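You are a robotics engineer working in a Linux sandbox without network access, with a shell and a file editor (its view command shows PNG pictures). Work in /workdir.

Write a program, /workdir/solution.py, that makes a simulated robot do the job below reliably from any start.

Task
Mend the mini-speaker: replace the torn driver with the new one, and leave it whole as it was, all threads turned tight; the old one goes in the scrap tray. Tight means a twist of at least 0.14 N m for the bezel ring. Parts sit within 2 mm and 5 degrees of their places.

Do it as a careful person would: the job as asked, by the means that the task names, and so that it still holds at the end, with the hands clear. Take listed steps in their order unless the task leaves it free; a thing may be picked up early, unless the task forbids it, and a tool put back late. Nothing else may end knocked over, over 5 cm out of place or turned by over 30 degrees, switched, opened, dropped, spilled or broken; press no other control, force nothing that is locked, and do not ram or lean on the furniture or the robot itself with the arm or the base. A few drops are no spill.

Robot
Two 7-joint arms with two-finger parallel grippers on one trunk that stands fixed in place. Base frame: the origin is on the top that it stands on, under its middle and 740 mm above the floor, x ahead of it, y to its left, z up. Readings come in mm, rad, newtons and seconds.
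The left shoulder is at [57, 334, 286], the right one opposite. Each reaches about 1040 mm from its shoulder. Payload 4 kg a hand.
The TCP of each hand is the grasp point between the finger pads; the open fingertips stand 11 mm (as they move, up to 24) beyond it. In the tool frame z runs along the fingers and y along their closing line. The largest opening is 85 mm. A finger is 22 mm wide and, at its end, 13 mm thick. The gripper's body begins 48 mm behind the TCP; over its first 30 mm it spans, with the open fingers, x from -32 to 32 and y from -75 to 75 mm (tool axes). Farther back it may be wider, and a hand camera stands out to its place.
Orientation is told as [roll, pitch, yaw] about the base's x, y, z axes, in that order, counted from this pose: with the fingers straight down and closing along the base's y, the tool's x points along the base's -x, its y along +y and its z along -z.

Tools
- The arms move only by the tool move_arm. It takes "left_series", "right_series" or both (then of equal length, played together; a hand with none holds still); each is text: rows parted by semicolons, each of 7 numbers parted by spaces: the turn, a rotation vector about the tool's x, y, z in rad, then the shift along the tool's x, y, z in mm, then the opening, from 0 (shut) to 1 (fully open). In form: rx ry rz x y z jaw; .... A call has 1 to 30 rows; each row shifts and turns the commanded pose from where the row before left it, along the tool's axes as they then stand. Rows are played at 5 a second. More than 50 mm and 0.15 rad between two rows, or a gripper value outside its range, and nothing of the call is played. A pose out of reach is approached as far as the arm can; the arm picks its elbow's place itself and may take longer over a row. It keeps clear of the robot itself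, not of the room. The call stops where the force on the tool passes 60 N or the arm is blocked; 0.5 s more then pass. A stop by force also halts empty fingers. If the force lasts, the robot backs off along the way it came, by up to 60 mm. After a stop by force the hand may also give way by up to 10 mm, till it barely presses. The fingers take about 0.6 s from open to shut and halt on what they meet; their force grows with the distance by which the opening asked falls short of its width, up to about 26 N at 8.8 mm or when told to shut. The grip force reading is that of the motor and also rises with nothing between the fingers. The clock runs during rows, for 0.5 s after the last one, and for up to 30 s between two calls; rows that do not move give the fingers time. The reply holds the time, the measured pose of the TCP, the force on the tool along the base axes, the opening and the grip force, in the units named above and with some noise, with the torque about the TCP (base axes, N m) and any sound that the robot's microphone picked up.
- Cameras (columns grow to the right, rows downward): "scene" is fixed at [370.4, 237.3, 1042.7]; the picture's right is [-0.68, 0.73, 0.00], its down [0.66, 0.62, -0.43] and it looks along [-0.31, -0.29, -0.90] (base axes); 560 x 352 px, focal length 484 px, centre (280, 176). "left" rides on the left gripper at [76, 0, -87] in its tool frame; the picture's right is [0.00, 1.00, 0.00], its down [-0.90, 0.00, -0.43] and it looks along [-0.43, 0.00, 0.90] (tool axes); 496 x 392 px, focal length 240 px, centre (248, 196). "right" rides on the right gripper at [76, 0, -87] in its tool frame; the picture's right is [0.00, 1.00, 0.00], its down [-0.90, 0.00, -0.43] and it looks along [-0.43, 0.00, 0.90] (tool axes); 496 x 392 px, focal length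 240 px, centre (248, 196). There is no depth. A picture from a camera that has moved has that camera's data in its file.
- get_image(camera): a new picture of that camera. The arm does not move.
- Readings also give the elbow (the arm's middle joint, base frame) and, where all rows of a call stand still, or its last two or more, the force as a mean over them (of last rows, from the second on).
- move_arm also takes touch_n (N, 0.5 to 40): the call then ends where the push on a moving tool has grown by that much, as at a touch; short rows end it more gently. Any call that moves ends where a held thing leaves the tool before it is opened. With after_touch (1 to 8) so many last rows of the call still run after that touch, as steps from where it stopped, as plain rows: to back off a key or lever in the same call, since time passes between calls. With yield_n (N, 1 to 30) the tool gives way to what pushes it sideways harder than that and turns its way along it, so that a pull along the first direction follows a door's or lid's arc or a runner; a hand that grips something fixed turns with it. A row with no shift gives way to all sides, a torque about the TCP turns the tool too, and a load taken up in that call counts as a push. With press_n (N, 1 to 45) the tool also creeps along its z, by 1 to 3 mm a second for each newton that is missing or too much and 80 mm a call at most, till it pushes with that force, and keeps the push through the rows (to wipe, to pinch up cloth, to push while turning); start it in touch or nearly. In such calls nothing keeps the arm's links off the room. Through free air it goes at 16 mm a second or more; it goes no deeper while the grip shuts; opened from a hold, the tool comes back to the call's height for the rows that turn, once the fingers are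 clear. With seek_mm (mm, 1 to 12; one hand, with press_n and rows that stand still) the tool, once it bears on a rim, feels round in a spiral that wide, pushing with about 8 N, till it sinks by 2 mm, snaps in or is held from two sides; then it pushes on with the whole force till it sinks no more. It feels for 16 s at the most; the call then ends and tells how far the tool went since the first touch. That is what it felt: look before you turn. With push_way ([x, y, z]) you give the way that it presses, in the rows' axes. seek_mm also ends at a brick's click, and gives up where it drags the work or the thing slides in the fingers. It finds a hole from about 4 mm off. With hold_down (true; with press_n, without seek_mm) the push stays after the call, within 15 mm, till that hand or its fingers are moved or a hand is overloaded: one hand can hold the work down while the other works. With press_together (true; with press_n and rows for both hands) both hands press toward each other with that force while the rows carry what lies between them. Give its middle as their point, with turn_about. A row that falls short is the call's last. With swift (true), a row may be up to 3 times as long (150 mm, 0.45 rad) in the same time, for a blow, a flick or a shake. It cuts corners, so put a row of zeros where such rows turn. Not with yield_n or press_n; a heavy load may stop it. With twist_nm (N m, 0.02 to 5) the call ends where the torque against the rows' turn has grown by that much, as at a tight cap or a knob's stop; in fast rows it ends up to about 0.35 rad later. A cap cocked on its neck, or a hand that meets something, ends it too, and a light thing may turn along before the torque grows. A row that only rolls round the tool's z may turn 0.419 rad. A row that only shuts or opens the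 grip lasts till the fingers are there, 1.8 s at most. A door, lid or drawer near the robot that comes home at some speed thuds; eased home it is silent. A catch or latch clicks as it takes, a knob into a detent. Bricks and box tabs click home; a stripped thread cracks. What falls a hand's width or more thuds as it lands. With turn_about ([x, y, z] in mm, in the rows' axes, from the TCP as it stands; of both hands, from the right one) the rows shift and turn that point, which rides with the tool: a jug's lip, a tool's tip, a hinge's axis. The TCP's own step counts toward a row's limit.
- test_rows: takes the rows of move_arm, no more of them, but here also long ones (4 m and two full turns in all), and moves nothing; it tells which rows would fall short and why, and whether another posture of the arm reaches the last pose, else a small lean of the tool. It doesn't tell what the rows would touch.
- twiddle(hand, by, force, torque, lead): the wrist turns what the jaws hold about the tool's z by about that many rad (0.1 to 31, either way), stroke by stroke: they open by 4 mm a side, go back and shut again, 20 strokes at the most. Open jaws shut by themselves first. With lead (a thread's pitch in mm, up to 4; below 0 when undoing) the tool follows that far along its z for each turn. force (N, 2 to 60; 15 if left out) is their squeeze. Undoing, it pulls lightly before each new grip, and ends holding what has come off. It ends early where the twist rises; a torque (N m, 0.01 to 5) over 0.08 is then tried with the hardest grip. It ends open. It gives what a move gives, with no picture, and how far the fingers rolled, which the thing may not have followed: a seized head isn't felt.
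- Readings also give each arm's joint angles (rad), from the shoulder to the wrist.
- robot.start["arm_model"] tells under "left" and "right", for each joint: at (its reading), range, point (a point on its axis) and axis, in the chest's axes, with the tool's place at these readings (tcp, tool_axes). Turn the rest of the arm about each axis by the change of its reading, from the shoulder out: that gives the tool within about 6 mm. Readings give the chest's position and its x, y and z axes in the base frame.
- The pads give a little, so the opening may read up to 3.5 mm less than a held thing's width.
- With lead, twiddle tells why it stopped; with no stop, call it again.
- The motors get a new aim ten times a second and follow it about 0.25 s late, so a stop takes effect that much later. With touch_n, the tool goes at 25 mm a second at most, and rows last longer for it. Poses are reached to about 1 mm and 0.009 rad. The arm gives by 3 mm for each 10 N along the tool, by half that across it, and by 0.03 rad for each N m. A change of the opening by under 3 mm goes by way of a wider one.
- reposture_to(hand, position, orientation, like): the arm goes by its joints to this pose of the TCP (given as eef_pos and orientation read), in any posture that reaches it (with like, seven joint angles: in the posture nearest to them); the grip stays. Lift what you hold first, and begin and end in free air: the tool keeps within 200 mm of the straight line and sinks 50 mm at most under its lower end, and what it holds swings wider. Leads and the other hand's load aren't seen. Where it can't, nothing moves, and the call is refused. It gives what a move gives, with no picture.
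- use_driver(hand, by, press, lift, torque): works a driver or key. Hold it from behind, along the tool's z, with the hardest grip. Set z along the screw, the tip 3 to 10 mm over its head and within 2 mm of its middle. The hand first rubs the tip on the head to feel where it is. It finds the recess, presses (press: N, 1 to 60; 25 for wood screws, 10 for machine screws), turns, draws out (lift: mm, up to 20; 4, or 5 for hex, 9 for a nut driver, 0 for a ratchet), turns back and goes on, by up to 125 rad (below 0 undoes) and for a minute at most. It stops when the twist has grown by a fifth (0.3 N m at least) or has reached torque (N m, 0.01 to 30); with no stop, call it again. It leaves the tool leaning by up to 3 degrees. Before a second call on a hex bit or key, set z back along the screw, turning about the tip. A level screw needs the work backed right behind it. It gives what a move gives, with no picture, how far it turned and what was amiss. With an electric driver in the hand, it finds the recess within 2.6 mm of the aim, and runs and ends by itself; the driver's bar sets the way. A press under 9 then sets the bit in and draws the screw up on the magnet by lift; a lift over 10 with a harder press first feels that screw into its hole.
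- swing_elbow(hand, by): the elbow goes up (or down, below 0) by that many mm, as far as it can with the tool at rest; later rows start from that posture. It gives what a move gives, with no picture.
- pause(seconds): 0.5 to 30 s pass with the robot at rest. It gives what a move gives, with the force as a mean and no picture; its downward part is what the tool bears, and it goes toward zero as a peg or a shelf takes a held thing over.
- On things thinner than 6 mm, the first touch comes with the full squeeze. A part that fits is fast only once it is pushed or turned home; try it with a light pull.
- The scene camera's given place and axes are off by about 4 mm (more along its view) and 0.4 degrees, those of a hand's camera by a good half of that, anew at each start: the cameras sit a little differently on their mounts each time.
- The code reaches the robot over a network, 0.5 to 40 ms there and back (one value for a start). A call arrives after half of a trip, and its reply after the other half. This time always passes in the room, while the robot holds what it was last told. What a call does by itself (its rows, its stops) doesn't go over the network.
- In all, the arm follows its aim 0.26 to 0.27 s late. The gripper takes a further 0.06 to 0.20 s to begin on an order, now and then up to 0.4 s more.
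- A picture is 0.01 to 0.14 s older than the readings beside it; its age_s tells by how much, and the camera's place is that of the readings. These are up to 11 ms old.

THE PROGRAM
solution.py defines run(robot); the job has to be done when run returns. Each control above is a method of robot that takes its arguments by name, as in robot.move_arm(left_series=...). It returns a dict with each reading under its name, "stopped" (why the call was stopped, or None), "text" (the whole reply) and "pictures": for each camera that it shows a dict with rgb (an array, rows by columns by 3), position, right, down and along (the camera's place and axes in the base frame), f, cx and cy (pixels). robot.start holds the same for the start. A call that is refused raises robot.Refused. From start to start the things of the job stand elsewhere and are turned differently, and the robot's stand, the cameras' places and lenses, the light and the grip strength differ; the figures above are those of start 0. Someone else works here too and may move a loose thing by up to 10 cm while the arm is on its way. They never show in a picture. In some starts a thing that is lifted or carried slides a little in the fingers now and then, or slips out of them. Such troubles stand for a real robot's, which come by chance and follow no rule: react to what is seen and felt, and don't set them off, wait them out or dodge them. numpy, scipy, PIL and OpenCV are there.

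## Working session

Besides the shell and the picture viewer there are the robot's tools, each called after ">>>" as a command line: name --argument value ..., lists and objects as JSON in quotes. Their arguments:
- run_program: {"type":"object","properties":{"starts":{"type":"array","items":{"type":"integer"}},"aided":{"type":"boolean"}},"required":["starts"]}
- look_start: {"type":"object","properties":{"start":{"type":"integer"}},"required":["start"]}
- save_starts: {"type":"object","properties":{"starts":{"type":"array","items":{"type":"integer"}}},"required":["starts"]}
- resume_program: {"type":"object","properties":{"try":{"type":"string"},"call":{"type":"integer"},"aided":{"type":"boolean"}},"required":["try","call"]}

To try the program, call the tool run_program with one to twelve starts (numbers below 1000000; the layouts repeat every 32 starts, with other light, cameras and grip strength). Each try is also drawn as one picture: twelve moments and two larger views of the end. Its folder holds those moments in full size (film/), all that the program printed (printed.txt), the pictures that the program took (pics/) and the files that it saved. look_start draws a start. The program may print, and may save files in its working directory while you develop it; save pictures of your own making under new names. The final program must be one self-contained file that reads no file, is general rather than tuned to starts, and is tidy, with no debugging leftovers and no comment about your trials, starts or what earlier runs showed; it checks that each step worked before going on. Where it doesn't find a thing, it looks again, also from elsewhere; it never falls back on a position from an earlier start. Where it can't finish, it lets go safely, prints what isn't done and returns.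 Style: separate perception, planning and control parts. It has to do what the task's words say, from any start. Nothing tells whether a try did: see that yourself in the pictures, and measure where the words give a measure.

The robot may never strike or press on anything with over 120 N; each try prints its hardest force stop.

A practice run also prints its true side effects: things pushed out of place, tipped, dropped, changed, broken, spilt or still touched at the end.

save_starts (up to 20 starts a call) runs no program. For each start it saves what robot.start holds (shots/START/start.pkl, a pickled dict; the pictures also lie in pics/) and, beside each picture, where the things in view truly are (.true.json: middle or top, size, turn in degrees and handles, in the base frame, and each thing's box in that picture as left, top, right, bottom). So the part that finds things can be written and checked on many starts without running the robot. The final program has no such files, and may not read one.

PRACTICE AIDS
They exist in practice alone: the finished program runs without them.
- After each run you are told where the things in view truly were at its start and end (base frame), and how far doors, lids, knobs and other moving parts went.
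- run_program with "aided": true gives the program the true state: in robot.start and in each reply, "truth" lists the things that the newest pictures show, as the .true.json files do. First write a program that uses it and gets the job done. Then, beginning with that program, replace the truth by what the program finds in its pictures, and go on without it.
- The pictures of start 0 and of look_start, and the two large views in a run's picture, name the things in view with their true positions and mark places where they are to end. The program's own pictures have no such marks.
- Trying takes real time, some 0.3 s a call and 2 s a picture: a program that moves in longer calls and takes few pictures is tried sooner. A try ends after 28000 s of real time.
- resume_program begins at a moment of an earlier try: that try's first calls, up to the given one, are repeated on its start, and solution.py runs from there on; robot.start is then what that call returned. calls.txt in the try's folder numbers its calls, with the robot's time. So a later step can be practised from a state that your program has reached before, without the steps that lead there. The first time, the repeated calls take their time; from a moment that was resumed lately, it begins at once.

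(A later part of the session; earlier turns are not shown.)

View /workdir/dev/m131.png

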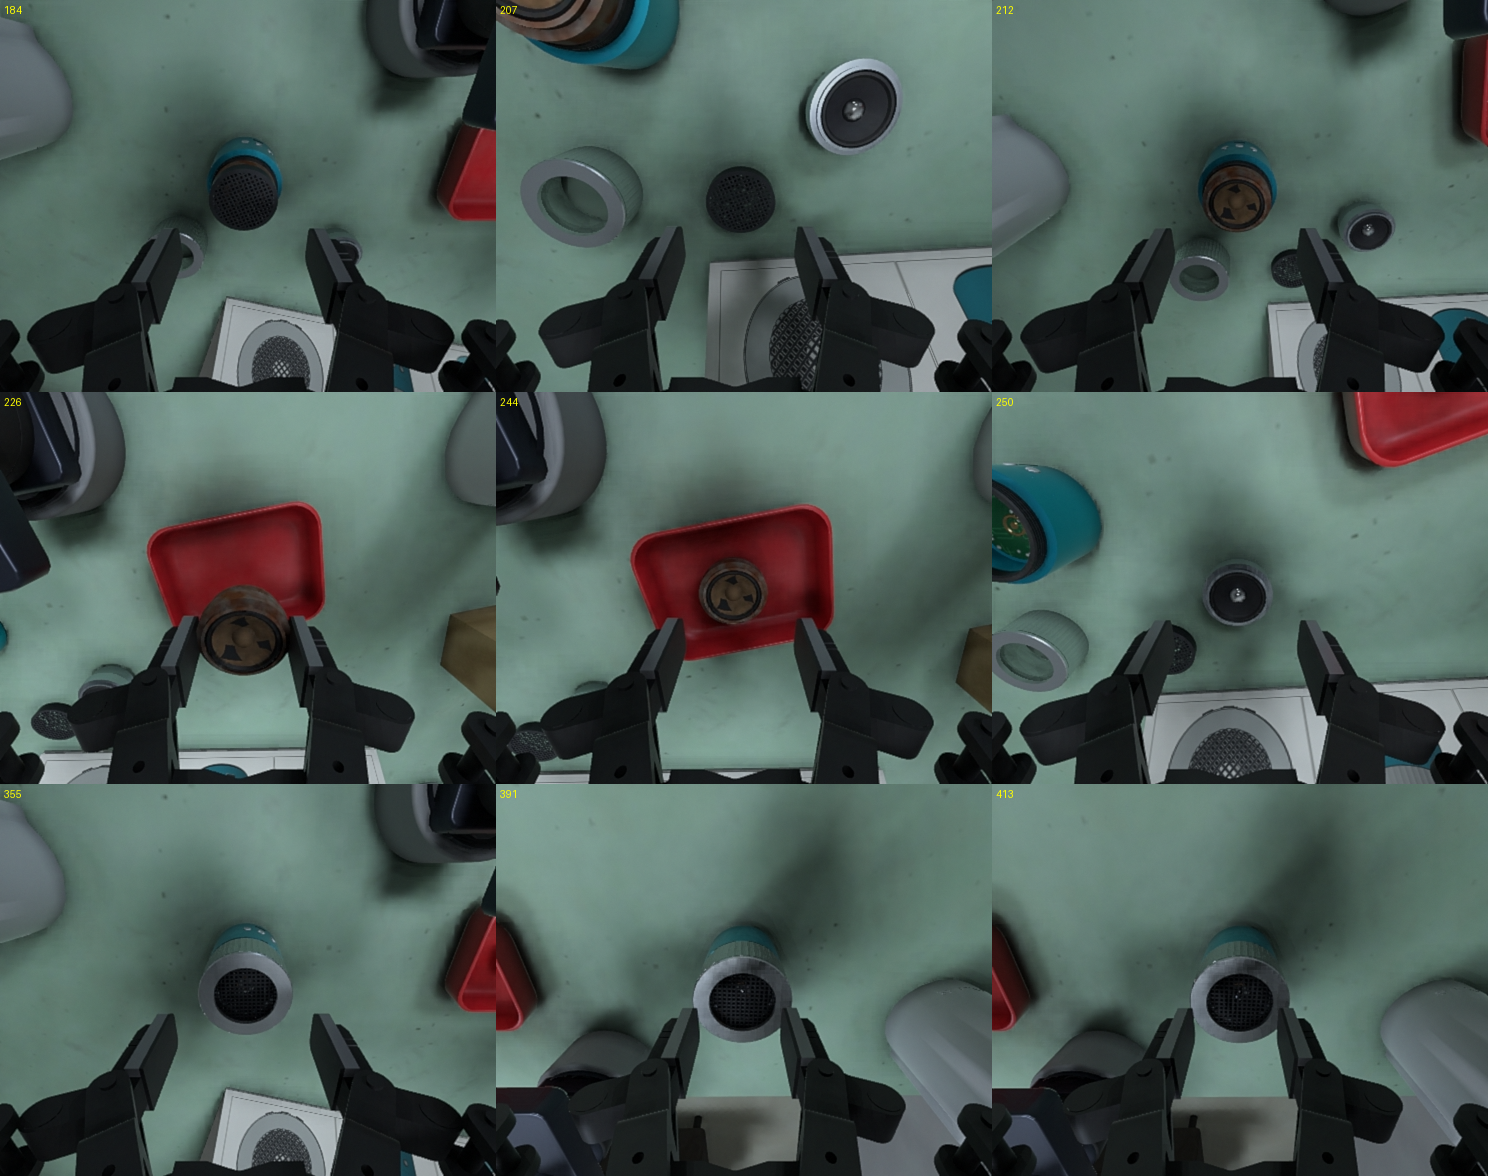

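>>> run_program --starts '[135,136,137,138,139,140,141,142,143,144,145,146]'

```text
start 135: the program ran to its end; ended at 484 s after 403 calls; force stops 0; side effects: none; picture: runs/052_start135/film.png
truly, at the start (base frame, mm): mini-speaker body middle [133.0, -14.0, 27.0], turned -141.0 degrees; new driver middle [185.0, -131.0, 14.0], turned 139.0 degrees; mesh cap middle [133.0, -14.0, 68.0], turned -141.0 degrees; bezel ring middle [133.0, -14.0, 61.0], turned -141.0 degrees; lid middle [550.0, -480.0, 153.0], turned -70.0 degrees; leaflet middle [393.0, -51.0, 133.0], turned -107.0 degrees; penetrating oil can middle [550.0, -480.0, 81.0], turned -70.0 degrees
truly, at the end (base frame, mm): mini-speaker body middle [134.0, -23.0, 27.0], turned -143.0 degrees; new driver middle [134.0, -23.0, 53.0], turned 125.0 degrees; mesh cap middle [134.0, -24.0, 68.0], turned -144.0 degrees; bezel ring middle [134.0, -23.0, 61.0], turned -111.0 degrees; torn driver middle [73.0, -192.0, 18.0], turned -129.0 degrees; can scrap top [71.0, -194.0, 4.0], turned -102.0 degrees; scrap tray middle [71.0, -194.0, 14.0], turned -102.0 degrees; leaflet middle [393.0, -51.0, 133.0], turned -107.0 degrees; lid middle [550.0, -480.0, 153.0], turned -70.0 degrees; cross screwdriver middle [250.0, 369.0, 101.0], turned -90.0 degrees; penetrating oil can middle [550.0, -480.0, 81.0], turned -70.0 degrees
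truly, parts that move: way bar (green end pushed in: it drives in; red: o slides from -5 (shut) to 5 (open) mm: 5 at the start, 5 to 5 on the way, 5 at the end

start 136: the program ran to its end; ended at 520 s after 452 calls; force stops 0; side effects: none; picture: runs/052_start136/film.png
truly, at the start (base frame, mm): mini-speaker body middle [149.0, -36.0, 27.0], turned -46.0 degrees; new driver middle [130.0, -205.0, 14.0], turned 173.0 degrees; mesh cap middle [149.0, -36.0, 68.0], turned -46.0 degrees; bezel ring middle [149.0, -36.0, 61.0], turned -46.0 degrees; torn driver middle [149.0, -36.0, 53.0], turned -46.0 degrees; can scrap top [120.0, 110.0, 4.0], turned -90.0 degrees; lid middle [550.0, -480.0, 153.0], turned -70.0 degrees; penetrating oil can middle [550.0, -480.0, 81.0], turned -70.0 degrees; leaflet middle [418.0, -31.0, 133.0], turned -87.0 degrees; glue bottle middle [550.0, 320.0, 88.0], turned -90.0 degrees; cross screwdriver middle [250.0, 369.0, 101.0], turned -90.0 degrees
truly, at the end (base frame, mm): mini-speaker body middle [154.0, -44.0, 27.0], turned -50.0 degrees; new driver middle [154.0, -44.0, 53.0], turned 167.0 degrees; mesh cap middle [155.0, -44.0, 68.0], turned -50.0 degrees; bezel ring middle [154.0, -44.0, 61.0], turned 57.0 degrees; torn driver middle [121.0, 102.0, 18.0], turned -54.0 degrees; can scrap top [120.0, 110.0, 4.0], turned -90.0 degrees; scrap tray middle [120.0, 110.0, 14.0], turned -90.0 degrees; leaflet middle [418.0, -31.0, 133.0], turned -87.0 degrees; lid middle [550.0, -480.0, 153.0], turned -70.0 degrees; penetrating oil can middle [550.0, -480.0, 81.0], turned -70.0 degrees; cross screwdriver middle [250.0, 369.0, 101.0], turned -90.0 degrees

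start 137: the program ran to its end; ended at 542 s after 449 calls; force stops 0; side effects: none; picture: runs/052_start137/film.png
truly, at the start (base frame, mm): mini-speaker body middle [95.0, -63.0, 27.0], turned -97.0 degrees; new driver middle [131.0, -156.0, 14.0], turned -70.0 degrees; mesh cap middle [95.0, -63.0, 68.0], turned -97.0 degrees; bezel ring middle [95.0, -63.0, 61.0], turned -97.0 degrees; can scrap top [70.0, 160.0, 4.0], turned -90.0 degrees; lid middle [500.0, -430.0, 153.0], turned -70.0 degrees; penetrating oil can middle [500.0, -430.0, 81.0], turned -70.0 degrees; leaflet middle [357.0, 58.0, 133.0], turned -96.0 degrees
truly, at the end (base frame, mm): mini-speaker body middle [116.0, -70.0, 27.0], turned -98.0 degrees; new driver middle [116.0, -69.0, 53.0], turned -23.0 degrees; mesh cap middle [116.0, -69.0, 68.0], turned -87.0 degrees; bezel ring middle [116.0, -70.0, 61.0], turned -21.0 degrees; torn driver middle [72.0, 152.0, 18.0], turned -44.0 degrees; can scrap top [70.0, 160.0, 4.0], turned -90.0 degrees; leaflet middle [357.0, 58.0, 133.0], turned -96.0 degrees; scrap tray middle [70.0, 160.0, 14.0], turned -90.0 degrees; lid middle [500.0, -430.0, 153.0], turned -70.0 degrees; penetrating oil can middle [500.0, -430.0, 81.0], turned -70.0 degrees

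start 138: the program ran to its end; ended at 553 s after 465 calls; force stops 0; side effects: none; picture: runs/052_start138/film.png
truly, at the start (base frame, mm): mini-speaker body middle [29.0, -160.0, 27.0], turned -88.0 degrees; new driver middle [38.0, -84.0, 14.0], turned 87.0 degrees; mesh cap middle [29.0, -160.0, 68.0], turned -88.0 degrees; bezel ring middle [29.0, -160.0, 61.0], turned -88.0 degrees; can scrap top [120.0, 160.0, 4.0], turned -90.0 degrees; lid middle [550.0, -430.0, 153.0], turned -70.0 degrees; penetrating oil can middle [550.0, -430.0, 81.0], turned -70.0 degrees; leaflet middle [344.0, 0.0, 133.0], turned -75.0 degrees
truly, at the end (base frame, mm): mini-speaker body middle [29.0, -167.0, 27.0], turned -90.0 degrees; new driver middle [30.0, -167.0, 53.0], turned 123.0 degrees; mesh cap middle [29.0, -167.0, 68.0], turned -90.0 degrees; bezel ring middle [29.0, -167.0, 61.0], turned -33.0 degrees; torn driver middle [128.0, 152.0, 18.0], turned -106.0 degrees; can scrap top [120.0, 160.0, 4.0], turned -90.0 degrees; lid middle [550.0, -430.0, 153.0], turned -70.0 degrees; leaflet middle [344.0, 0.0, 133.0], turned -75.0 degrees; scrap tray middle [120.0, 160.0, 14.0], turned -90.0 degrees; penetrating oil can middle [550.0, -430.0, 81.0], turned -70.0 degrees
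truly, parts that move: way bar (green end pushed in: it drives in; red: o slides from -5 (shut) to 5 (open) mm: 5 at the start, 5 to 5 on the way, 5 at the end; electric cross screwdriver shaft turns from 0 (shut) to 360 (open) degrees: -0 at the start, -0 to -0 on the way, -0 at the end

start 139: the program ran to its end; ended at 513 s after 442 calls; force stops 0; side effects: none; picture: runs/052_start139/film.png
truly, at the start (base frame, mm): mini-speaker body middle [120.0, -103.0, 27.0], turned -146.0 degrees; new driver middle [28.0, -183.0, 14.0], turned 76.0 degrees; mesh cap middle [120.0, -103.0, 68.0], turned -146.0 degrees; bezel ring middle [120.0, -103.0, 61.0], turned -146.0 degrees; torn driver middle [120.0, -103.0, 53.0], turned -146.0 degrees; can scrap top [120.0, 110.0, 4.0], turned -90.0 degrees; lid middle [550.0, -480.0, 153.0], turned -70.0 degrees; leaflet middle [404.0, -137.0, 133.0], turned -96.0 degrees; penetrating oil can middle [550.0, -480.0, 81.0], turned -70.0 degrees
truly, at the end (base frame, mm): mini-speaker body middle [122.0, -109.0, 27.0], turned -149.0 degrees; new driver middle [122.0, -109.0, 53.0], turned 72.0 degrees; mesh cap middle [122.0, -110.0, 68.0], turned -149.0 degrees; bezel ring middle [122.0, -109.0, 61.0], turned -127.0 degrees; torn driver middle [121.0, 105.0, 18.0], turned -177.0 degrees; can scrap top [120.0, 110.0, 4.0], turned -90.0 degrees; scrap tray middle [120.0, 110.0, 14.0], turned -90.0 degrees; leaflet middle [404.0, -137.0, 133.0], turned -96.0 degrees; lid middle [550.0, -480.0, 153.0], turned -70.0 degrees; penetrating oil can middle [550.0, -480.0, 81.0], turned -70.0 degrees
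Setback in the step 'scrap the torn driver': the torn driver slipped from the fingers.

start 140: the program ran to its end; ended at 478 s after 416 calls; force stops 0; side effects: none; picture: runs/052_start140/film.png
truly, at the start (base frame, mm): new driver middle [70.0, -200.0, 14.0], turned -98.0 degrees; mesh cap middle [88.0, -94.0, 68.0], turned -96.0 degrees; bezel ring middle [88.0, -94.0, 61.0], turned -96.0 degrees; can scrap top [120.0, 110.0, 4.0], turned -90.0 degrees; lid middle [550.0, -480.0, 153.0], turned -70.0 degrees; leaflet middle [329.0, -54.0, 133.0], turned -77.0 degrees; penetrating oil can middle [550.0, -480.0, 81.0], turned -70.0 degrees
truly, at the end (base frame, mm): mini-speaker body middle [89.0, -99.0, 27.0], turned -96.0 degrees; new driver middle [89.0, -99.0, 53.0], turned -77.0 degrees; mesh cap middle [89.0, -99.0, 68.0], turned -125.0 degrees; bezel ring middle [89.0, -99.0, 61.0], turned 48.0 degrees; torn driver middle [121.0, 102.0, 18.0], turned -164.0 degrees; can scrap top [120.0, 110.0, 4.0], turned -90.0 degrees; leaflet middle [329.0, -54.0, 133.0], turned -77.0 degrees; scrap tray middle [120.0, 110.0, 14.0], turned -90.0 degrees; lid middle [550.0, -480.0, 153.0], turned -70.0 degrees; penetrating oil can middle [550.0, -480.0, 81.0], turned -70.0 degrees
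truly, parts that move: way bar (green end pushed in: it drives in; red: o slides from -5 (shut) to 5 (open) mm: 5 at the start, 5 to 5 on the way, 5 at the end

start 141: the program ran to its end; ended at 516 s after 429 calls; force stops 0; side effects: none; picture: runs/052_start141/film.png
truly, at the start (base frame, mm): mini-speaker body middle [55.0, -143.0, 27.0], turned -21.0 degrees; new driver middle [147.0, -126.0, 14.0], turned 128.0 degrees; mesh cap middle [55.0, -143.0, 68.0], turned -21.0 degrees; bezel ring middle [55.0, -143.0, 61.0], turned -21.0 degrees; torn driver middle [55.0, -143.0, 53.0], turned -21.0 degrees; can scrap top [165.0, 10.0, 4.0], turned 107.0 degrees; lid middle [550.0, -430.0, 153.0], turned -70.0 degrees; leaflet middle [354.0, -32.0, 133.0], turned -91.0 degrees; penetrating oil can middle [550.0, -430.0, 81.0], turned -70.0 degrees; scrap tray middle [165.0, 10.0, 14.0], turned 107.0 degrees
truly, at the end (base frame, mm): mini-speaker body middle [57.0, -151.0, 27.0], turned -23.0 degrees; new driver middle [57.0, -151.0, 53.0], turned 122.0 degrees; mesh cap middle [57.0, -150.0, 68.0], turned -34.0 degrees; bezel ring middle [57.0, -151.0, 61.0], turned 22.0 degrees; torn driver middle [169.0, 3.0, 18.0], turned -9.0 degrees; can scrap top [165.0, 10.0, 4.0], turned 107.0 degrees; scrap tray middle [165.0, 10.0, 14.0], turned 107.0 degrees; lid middle [550.0, -430.0, 153.0], turned -70.0 degrees; leaflet middle [354.0, -32.0, 133.0], turned -91.0 degrees; penetrating oil can middle [550.0, -430.0, 81.0], turned -70.0 degrees

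start 142: the program ran to its end; ended at 647 s after 563 calls; force stops 0; side effects: none; picture: runs/052_start142/film.png
truly, at the start (base frame, mm): mini-speaker body middle [52.0, 196.0, 27.0], turned -96.0 degrees; new driver middle [83.0, 99.0, 14.0], turned 75.0 degrees; mesh cap middle [52.0, 196.0, 68.0], turned -96.0 degrees; bezel ring middle [52.0, 196.0, 61.0], turned -96.0 degrees; torn driver middle [52.0, 196.0, 53.0], turned -96.0 degrees; can scrap top [210.0, 35.0, 4.0], turned 56.0 degrees; leaflet middle [446.0, 68.0, 133.0], turned -92.0 degrees; cross screwdriver middle [250.0, 569.0, 101.0], turned -90.0 degrees; glue bottle middle [550.0, 520.0, 88.0], turned -90.0 degrees; scrap tray middle [210.0, 35.0, 14.0], turned 56.0 degrees
truly, at the end (base frame, mm): mini-speaker body middle [48.0, 184.0, 27.0], turned -152.0 degrees; new driver middle [48.0, 184.0, 53.0], turned 68.0 degrees; mesh cap middle [48.0, 184.0, 68.0], turned -142.0 degrees; bezel ring middle [48.0, 184.0, 61.0], turned -96.0 degrees; torn driver middle [205.0, 35.0, 18.0], turned -120.0 degrees; can scrap top [210.0, 35.0, 4.0], turned 56.0 degrees; scrap tray middle [210.0, 35.0, 14.0], turned 56.0 degrees; leaflet middle [446.0, 68.0, 133.0], turned -92.0 degrees; glue bottle middle [550.0, 520.0, 88.0], turned -90.0 degrees
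Setback in the step 'scrap the torn driver': the torn driver slipped from the fingers.
Setback in the step 'screw the bezel ring tight': the fingertips slid off the ring.

start 143: the program ran to its end; ended at 502 s after 432 calls; force stops 0; side effects: none; picture: runs/052_start143/film.png
truly, at the start (base frame, mm): mini-speaker body middle [21.0, -133.0, 27.0], turned -55.0 degrees; new driver middle [207.0, -151.0, 14.0], turned 166.0 degrees; mesh cap middle [21.0, -133.0, 68.0], turned -55.0 degrees; bezel ring middle [21.0, -133.0, 61.0], turned -55.0 degrees; torn driver middle [21.0, -133.0, 53.0], turned -55.0 degrees; can scrap top [120.0, 110.0, 4.0], turned -90.0 degrees; lid middle [550.0, -480.0, 153.0], turned -70.0 degrees; leaflet middle [376.0, -189.0, 133.0], turned -91.0 degrees; penetrating oil can middle [550.0, -480.0, 81.0], turned -70.0 degrees
truly, at the end (base frame, mm): mini-speaker body middle [21.0, -147.0, 27.0], turned -51.0 degrees; new driver middle [21.0, -147.0, 53.0], turned 161.0 degrees; mesh cap middle [21.0, -148.0, 68.0], turned -41.0 degrees; bezel ring middle [21.0, -147.0, 61.0], turned -19.0 degrees; torn driver middle [117.0, 105.0, 18.0], turned -72.0 degrees; can scrap top [120.0, 110.0, 4.0], turned -90.0 degrees; scrap tray middle [120.0, 110.0, 14.0], turned -90.0 degrees; lid middle [550.0, -480.0, 153.0], turned -70.0 degrees; leaflet middle [376.0, -189.0, 133.0], turned -91.0 degrees; penetrating oil can middle [550.0, -480.0, 81.0], turned -70.0 degrees

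start 144: the program ran to its end; ended at 530 s after 453 calls; force stops 0; side effects: none; picture: runs/052_start144/film.png
truly, at the start (base frame, mm): mini-speaker body middle [91.0, -180.0, 27.0], turned -43.0 degrees; new driver middle [203.0, -154.0, 14.0], turned 168.0 degrees; mesh cap middle [91.0, -180.0, 68.0], turned -43.0 degrees; bezel ring middle [91.0, -180.0, 61.0], turned -43.0 degrees; can scrap top [120.0, 110.0, 4.0], turned -90.0 degrees; lid middle [550.0, -480.0, 153.0], turned -70.0 degrees; penetrating oil can middle [550.0, -480.0, 81.0], turned -70.0 degrees; leaflet middle [403.0, -131.0, 133.0], turned -89.0 degrees; glue bottle middle [550.0, 320.0, 88.0], turned -90.0 degrees
truly, at the end (base frame, mm): mini-speaker body middle [104.0, -177.0, 27.0], turned -46.0 degrees; new driver middle [103.0, -177.0, 53.0], turned 163.0 degrees; mesh cap middle [104.0, -176.0, 68.0], turned -46.0 degrees; bezel ring middle [104.0, -177.0, 61.0], turned 79.0 degrees; torn driver middle [118.0, 108.0, 18.0], turned -52.0 degrees; can scrap top [120.0, 110.0, 4.0], turned -90.0 degrees; leaflet middle [403.0, -131.0, 133.0], turned -89.0 degrees; scrap tray middle [120.0, 110.0, 14.0], turned -90.0 degrees; lid middle [550.0, -480.0, 153.0], turned -70.0 degrees; penetrating oil can middle [550.0, -480.0, 81.0], turned -70.0 degrees

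start 145: the program ran to its end; ended at 490 s after 414 calls; force stops 0; side effects: none; picture: runs/052_start145/film.png
truly, at the start (base frame, mm): mini-speaker body middle [14.0, -137.0, 27.0], turned -117.0 degrees; new driver middle [210.0, -251.0, 14.0], turned -60.0 degrees; mesh cap middle [14.0, -137.0, 68.0], turned -117.0 degrees; bezel ring middle [14.0, -137.0, 61.0], turned -117.0 degrees; torn driver middle [14.0, -137.0, 53.0], turned -117.0 degrees; can scrap top [138.0, -104.0, 4.0], turned 0.0 degrees; lid middle [550.0, -480.0, 153.0], turned -70.0 degrees; leaflet middle [415.0, 0.0, 133.0], turned -91.0 degrees; penetrating oil can middle [550.0, -480.0, 81.0], turned -70.0 degrees
truly, at the end (base frame, mm): mini-speaker body middle [11.0, -144.0, 27.0], turned -123.0 degrees; new driver middle [11.0, -144.0, 53.0], turned -67.0 degrees; mesh cap middle [11.0, -144.0, 68.0], turned -121.0 degrees; bezel ring middle [11.0, -144.0, 61.0], turned 3.0 degrees; torn driver middle [138.0, -106.0, 18.0], turned -55.0 degrees; can scrap top [138.0, -104.0, 4.0], turned 0.0 degrees; scrap tray middle [138.0, -104.0, 14.0], turned 0.0 degrees; lid middle [550.0, -480.0, 153.0], turned -70.0 degrees; penetrating oil can middle [550.0, -480.0, 81.0], turned -70.0 degrees; leaflet middle [415.0, 0.0, 133.0], turned -91.0 degrees

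start 146: the program ran to its end; ended at 634 s after 537 calls; force stops 0; side effects: none; picture: runs/052_start146/film.png
truly, at the start (base frame, mm): new driver middle [42.0, -217.0, 14.0], turned -85.0 degrees; mesh cap middle [91.0, -70.0, 68.0], turned -94.0 degrees; bezel ring middle [91.0, -70.0, 61.0], turned -94.0 degrees; can scrap top [120.0, 160.0, 4.0], turned -90.0 degrees; lid middle [550.0, -430.0, 153.0], turned -70.0 degrees; penetrating oil can middle [550.0, -430.0, 81.0], turned -70.0 degrees; leaflet middle [400.0, 6.0, 133.0], turned -90.0 degrees
truly, at the end (base frame, mm): mini-speaker body middle [101.0, -94.0, 27.0], turned -87.0 degrees; new driver middle [102.0, -94.0, 53.0], turned 61.0 degrees; mesh cap middle [102.0, -94.0, 68.0], turned -41.0 degrees; bezel ring middle [101.0, -94.0, 61.0], turned -97.0 degrees; torn driver middle [118.0, 149.0, 18.0], turned -72.0 degrees; can scrap top [120.0, 160.0, 4.0], turned -90.0 degrees; scrap tray middle [120.0, 160.0, 14.0], turned -90.0 degrees; lid middle [550.0, -430.0, 153.0], turned -70.0 degrees; leaflet middle [400.0, 6.0, 133.0], turned -90.0 degrees; penetrating oil can middle [550.0, -430.0, 81.0], turned -70.0 degrees
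```

View /workdir/runs/052_start142/film.png

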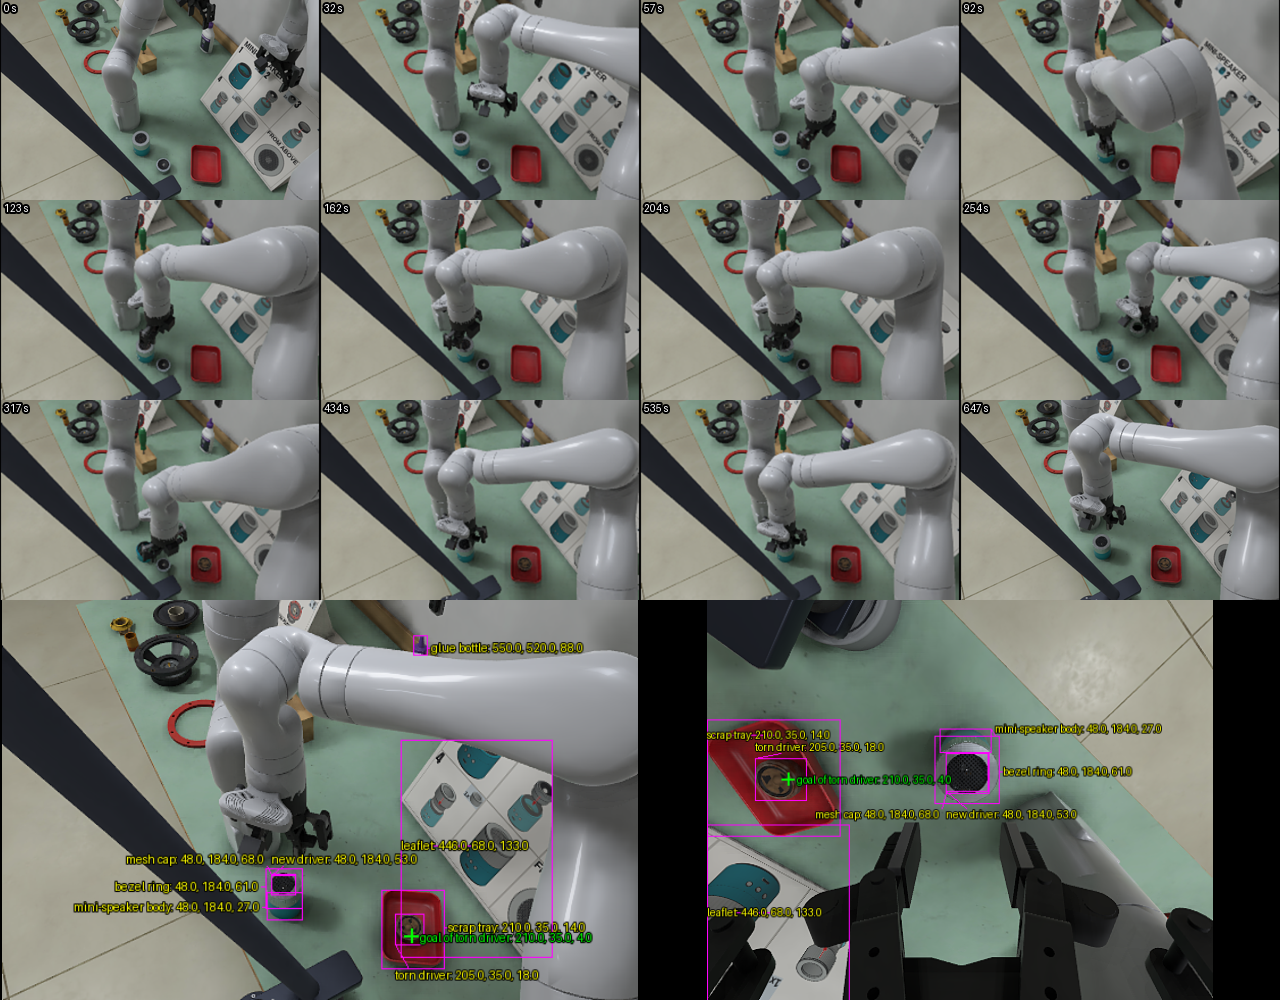

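```bash
cd /workdir && for d in runs/052_start*; do echo "== $d: $(cat $d/printed.txt)"; done; sed -n 1590,1846p solution.py
```

```text
== runs/052_start135: 
== runs/052_start136: 
== runs/052_start137: 
== runs/052_start138: 
== runs/052_start139: Setback in the step 'scrap the torn driver': the torn driver slipped from the fingers.
== runs/052_start140: 
== runs/052_start141: 
== runs/052_start142: Setback in the step 'scrap the torn driver': the torn driver slipped from the fingers.
Setback in the step 'screw the bezel ring tight': the fingertips slid off the ring.
== runs/052_start143: 
== runs/052_start144: 
== runs/052_start145: 
== runs/052_start146: 
    def recover(self):
        """After a setback: frees the hand from where it is, and takes a fresh look."""
        arm = self.arm
        with suppress(Setback):
            self.check_grip()
        arm.travel(at_height(arm.pose, max(arm.pose[2] + 10.0, 150.0)), 15.0)
        if not self.load:
            arm.set_jaw(FULL_OPENING)
        self.look()

    def withdraw(self):
        """Sets down what is still held, and takes the hand clear."""
        arm = self.arm
        if self.load:
            with suppress(Trouble):
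                self.lay_aside()
        if self.load:
            arm.feel_down(arm.pose, 15.0, step=7.0)
            self.let_go()
        self.go(at_height(arm.pose, max(arm.pose[2], 200.0)))


class RingTurner:
    """Turns the ring in strokes, with the fingertips pressing on its top face."""

    LIGHT_PRESS = 14.0
    FIRM_PRESS = 38.0
    FREE_TWIST = 0.10    # a ring that runs free takes less than this
    PROOF_TWIST = 0.17   # the twist that is asked for, and a margin
    MOST_TWIST = 0.30
    FREE_RUN = THREAD_LENGTH - 1.2   # up to here the ring runs free
    OVERRUN = 2.2        # turned beyond the thread's end, to be sure that the ring is off
    PLAY = 0.06          # the hand gives by less than this turn under the proof twist
    MOST_STROKES = 30

    def __init__(self, worker):
        self.worker = worker
        self.tight_height = None
        self.depth = THREAD_LENGTH   # how far the ring is turned down its thread
        self.resisted = False        # whether the last turn ended at its twist

    @property
    def arm(self):
        return self.worker.arm

    def touch(self, sense):
        """Sets the fingertips on the ring for a stroke (sense 1 unscrews, -1 screws down).

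        Returns the turn that there is room for."""
        worker, tips = self.worker, tip_length(TURNING_OPENING)
        worker.choose_hand(SPEAKER)
        worker.calibrate(SPEAKER)
        if self.depth > 3.0:
            worker.make_room(1.0)
        arm = self.arm

        def stroke():
            place = worker.world.places[SPEAKER]
            low, high = worker.planner.turning_range(place)
            if high - low < 0.3:
                raise Setback("the hand has no room to turn the ring")
            # A stroke that screws down leaves room to turn back a little.
            first, last = (low, high) if sense > 0 else (max(high - 0.35, (low + high) / 2), low)
            return pose_at(place, SPEAKER.height + place[2] + tips, first), abs(last - first)

        if arm.jaw != TURNING_OPENING:
            arm.set_jaw(TURNING_OPENING)
        worker.hover_over(SPEAKER, lambda _: at_height(stroke()[0], SPEAKER.height + tips + 18.0))
        line, room = stroke()
        worker.go(raised(line, 15.0), [SPEAKER])
        if not (arm.feel_down(line, line[2] + 4.0, 6.0) or arm.home_in(raised(line, 3.5))
                or arm.feel_down(line, line[2] - 6.0)):
            raise Setback("the fingertips do not find the ring")
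        self.gauge()
        return room

    def press(self, force):
        if not self.arm.press(force):
            self.let_off()
            raise Setback("the fingertips slid off the ring")

    def gauge(self):
        """Presses lightly, and corrects the count of the turns by the ring's height."""
        self.press(self.LIGHT_PRESS)
        height = self.arm.pose[2]
        self.tight_height = self.tight_height or height
        depth = THREAD_LENGTH - (height - self.tight_height) / THREAD_PITCH * 2 * math.pi
        self.depth = float(np.clip(self.depth, depth - 2.8, depth + 2.8))

    def turn(self, angle, press, step, twist=None):
        """Presses and turns; returns how far."""
        if abs(angle) < 0.05:
            return 0.0
        self.press(press)
        turned, self.resisted = self.arm.turn(angle, step, twist)
        self.depth -= turned
        return abs(turned)

    def let_off(self):
        """Takes the fingertips off the ring; if they slid down beside it, they open first."""
        self.arm.press(4.0)
        if self.arm.opening > 2 * RING.radius - 6:
            self.arm.set_jaw(grip_opening(RING))
        self.arm.lift_off()

    def unscrew(self):
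        if self.depth < 1.0:
            # A ring that has only just taken comes off only after it was turned down a little.
            self.turn(-min(self.touch(-1), 1.5), self.LIGHT_PRESS, 0.2)
            self.let_off()
        for _ in range(self.MOST_STROKES):
            room = self.touch(1)
            if self.depth > self.FREE_RUN:
                room -= self.turn(min(room, 1.3), self.FIRM_PRESS, 0.1)
                if self.arm.twist > self.FREE_TWIST:
                    self.depth = THREAD_LENGTH
            if self.depth <= self.FREE_RUN:
                self.turn(min(room, self.depth + self.OVERRUN), self.LIGHT_PRESS, 0.2)
            self.let_off()
            if self.depth < 0.2 - self.OVERRUN:
                self.depth = 0.0
                return
        raise Trouble("the ring does not come loose")

    def screw_tight(self):
        for _ in range(self.MOST_STROKES):
            room, self.resisted = self.touch(-1), False
            free_run = np.clip(self.FREE_RUN - self.depth, 0, room)
            room -= self.turn(-free_run, self.LIGHT_PRESS, 0.2, self.FREE_TWIST)
            snug = self.resisted or self.depth > self.FREE_RUN - 0.1
            tight = snug and room > 0.6 and self.pull_home(room)
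            self.let_off()
            if tight:
                return
        raise Trouble("the ring does not get tight")

    def pull_home(self, room):
        """Turns the ring slowly up to its stop; tells whether it is then tight."""
        self.turn(-min(room - 0.3, 2.6), self.FIRM_PRESS, 0.04, self.PROOF_TWIST)
        if not (self.resisted or self.arm.twist > self.PROOF_TWIST):
            return False
        self.turn(-0.3, self.FIRM_PRESS, 0.04, self.MOST_TWIST)
        if not self.holds():
            return False
        self.gauge()
        if self.depth < self.FREE_RUN - 1.0:
            raise Trouble("the ring jams before it is down")
        return True

    def holds(self):
        """Whether the ring stands the asked twist both ways: first back, and last home."""
        back = self.turn(0.35, self.FIRM_PRESS, 0.02, self.PROOF_TWIST)
        if not self.resisted:
            return False
        if back > self.PLAY:
            # The thread binds only after some slack, so the ring is set well past that slack.
            self.turn(0.08, self.FIRM_PRESS, 0.02)
            self.arm.rest(15)
        home = self.turn(-0.2, self.FIRM_PRESS, 0.02, self.PROOF_TWIST)
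        return self.resisted and home < self.PLAY


class Repair:
    """The steps of the job, in their order."""

    MOST_SETBACKS = 15
    MOST_STEPS = 60

    def __init__(self, robot):
        self.worker = Worker(robot)
        self.world = self.worker.world
        self.turner = RingTurner(self.worker)
        self.prepared = self.tight = False

    def open_steps(self):
        """What is still to do, judged from how things now stand."""
        world, load = self.world, self.worker.load
        closed = TORN_DRIVER in world.stack

        def is_in_the_way(part):
            at_hand = part in world.stack or (load and load.part is part)
            return at_hand and (closed or part in world.misfits)

        steps = [
            (not self.prepared, "find the parts", self.prepare),
            (is_in_the_way(RING) and world.ring_fast, "unscrew the bezel ring", self.unscrew),
            *[(is_in_the_way(part), f"lay the {part.name} aside", partial(self.bring, part, None))
              for part in (RING, CAP, NEW_DRIVER)],
            (NEW_DRIVER not in world.stack and not world.in_tray(TORN_DRIVER),
             "scrap the torn driver", partial(self.bring, TORN_DRIVER, TRAY)),
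            *[(closed or part not in world.stack, f"fit the {part.name}",
               partial(self.bring, part, SPEAKER)) for part in (NEW_DRIVER, CAP, RING)],
            (not self.tight, "screw the bezel ring tight", self.screw_tight)]
        return [(name, step) for is_open, name, step in steps if is_open]

    def work(self):
        setbacks = 0
        for _ in range(self.MOST_STEPS):
            if not self.open_steps():
                return
            name, step = self.open_steps()[0]
            try:
                step()
            except Setback as setback:
                setbacks += 1
                if setbacks > self.MOST_SETBACKS:
                    raise
                print(f"Setback in the step '{name}': {setback}.")
                with suppress(Setback):
                    self.worker.recover()
        raise Trouble("the work makes no headway")

    def prepare(self):
        worker = self.worker
        if worker.load:
            worker.lay_aside()
        if not self.world.tray:
            worker.survey()
        if not worker.choose_hand(SPEAKER, NEW_DRIVER, TRAY, enough=25.0):
            worker.choose_hand(SPEAKER, enough=25.0)
        worker.calibrate(SPEAKER)
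        worker.make_room(2.2)
        self.prepared = True

    def bring(self, part, target):
        """Carries a part to the speaker or the tray, or with no target lays it aside."""
        worker = self.worker
        if not worker.load:
            worker.find(part)
            source = self.world.holder_of(part)
            if not worker.choose_hand(source, target or source):
                worker.choose_hand(source)
                worker.pick(part)
                worker.lay_aside(also_for=worker.other.reach)
                return
            worker.pick(part)
        {None: worker.lay_aside, TRAY: worker.lay_in_tray, SPEAKER: worker.seat}[target]()

    def unscrew(self):
        self.turner.unscrew()
        self.world.ring_fast = False

    def screw_tight(self):
        self.turner.screw_tight()
        self.tight = True


def run(robot):
    repair = Repair(robot)
    try:
        repair.work()
    except (Trouble, robot.Refused) as trouble:
        undone = "; ".join(name for name, _ in repair.open_steps())
        print(f"Stopped: {trouble}. Not done: {undone}.")
    with suppress(Trouble, robot.Refused):
        repair.worker.withdraw()
```

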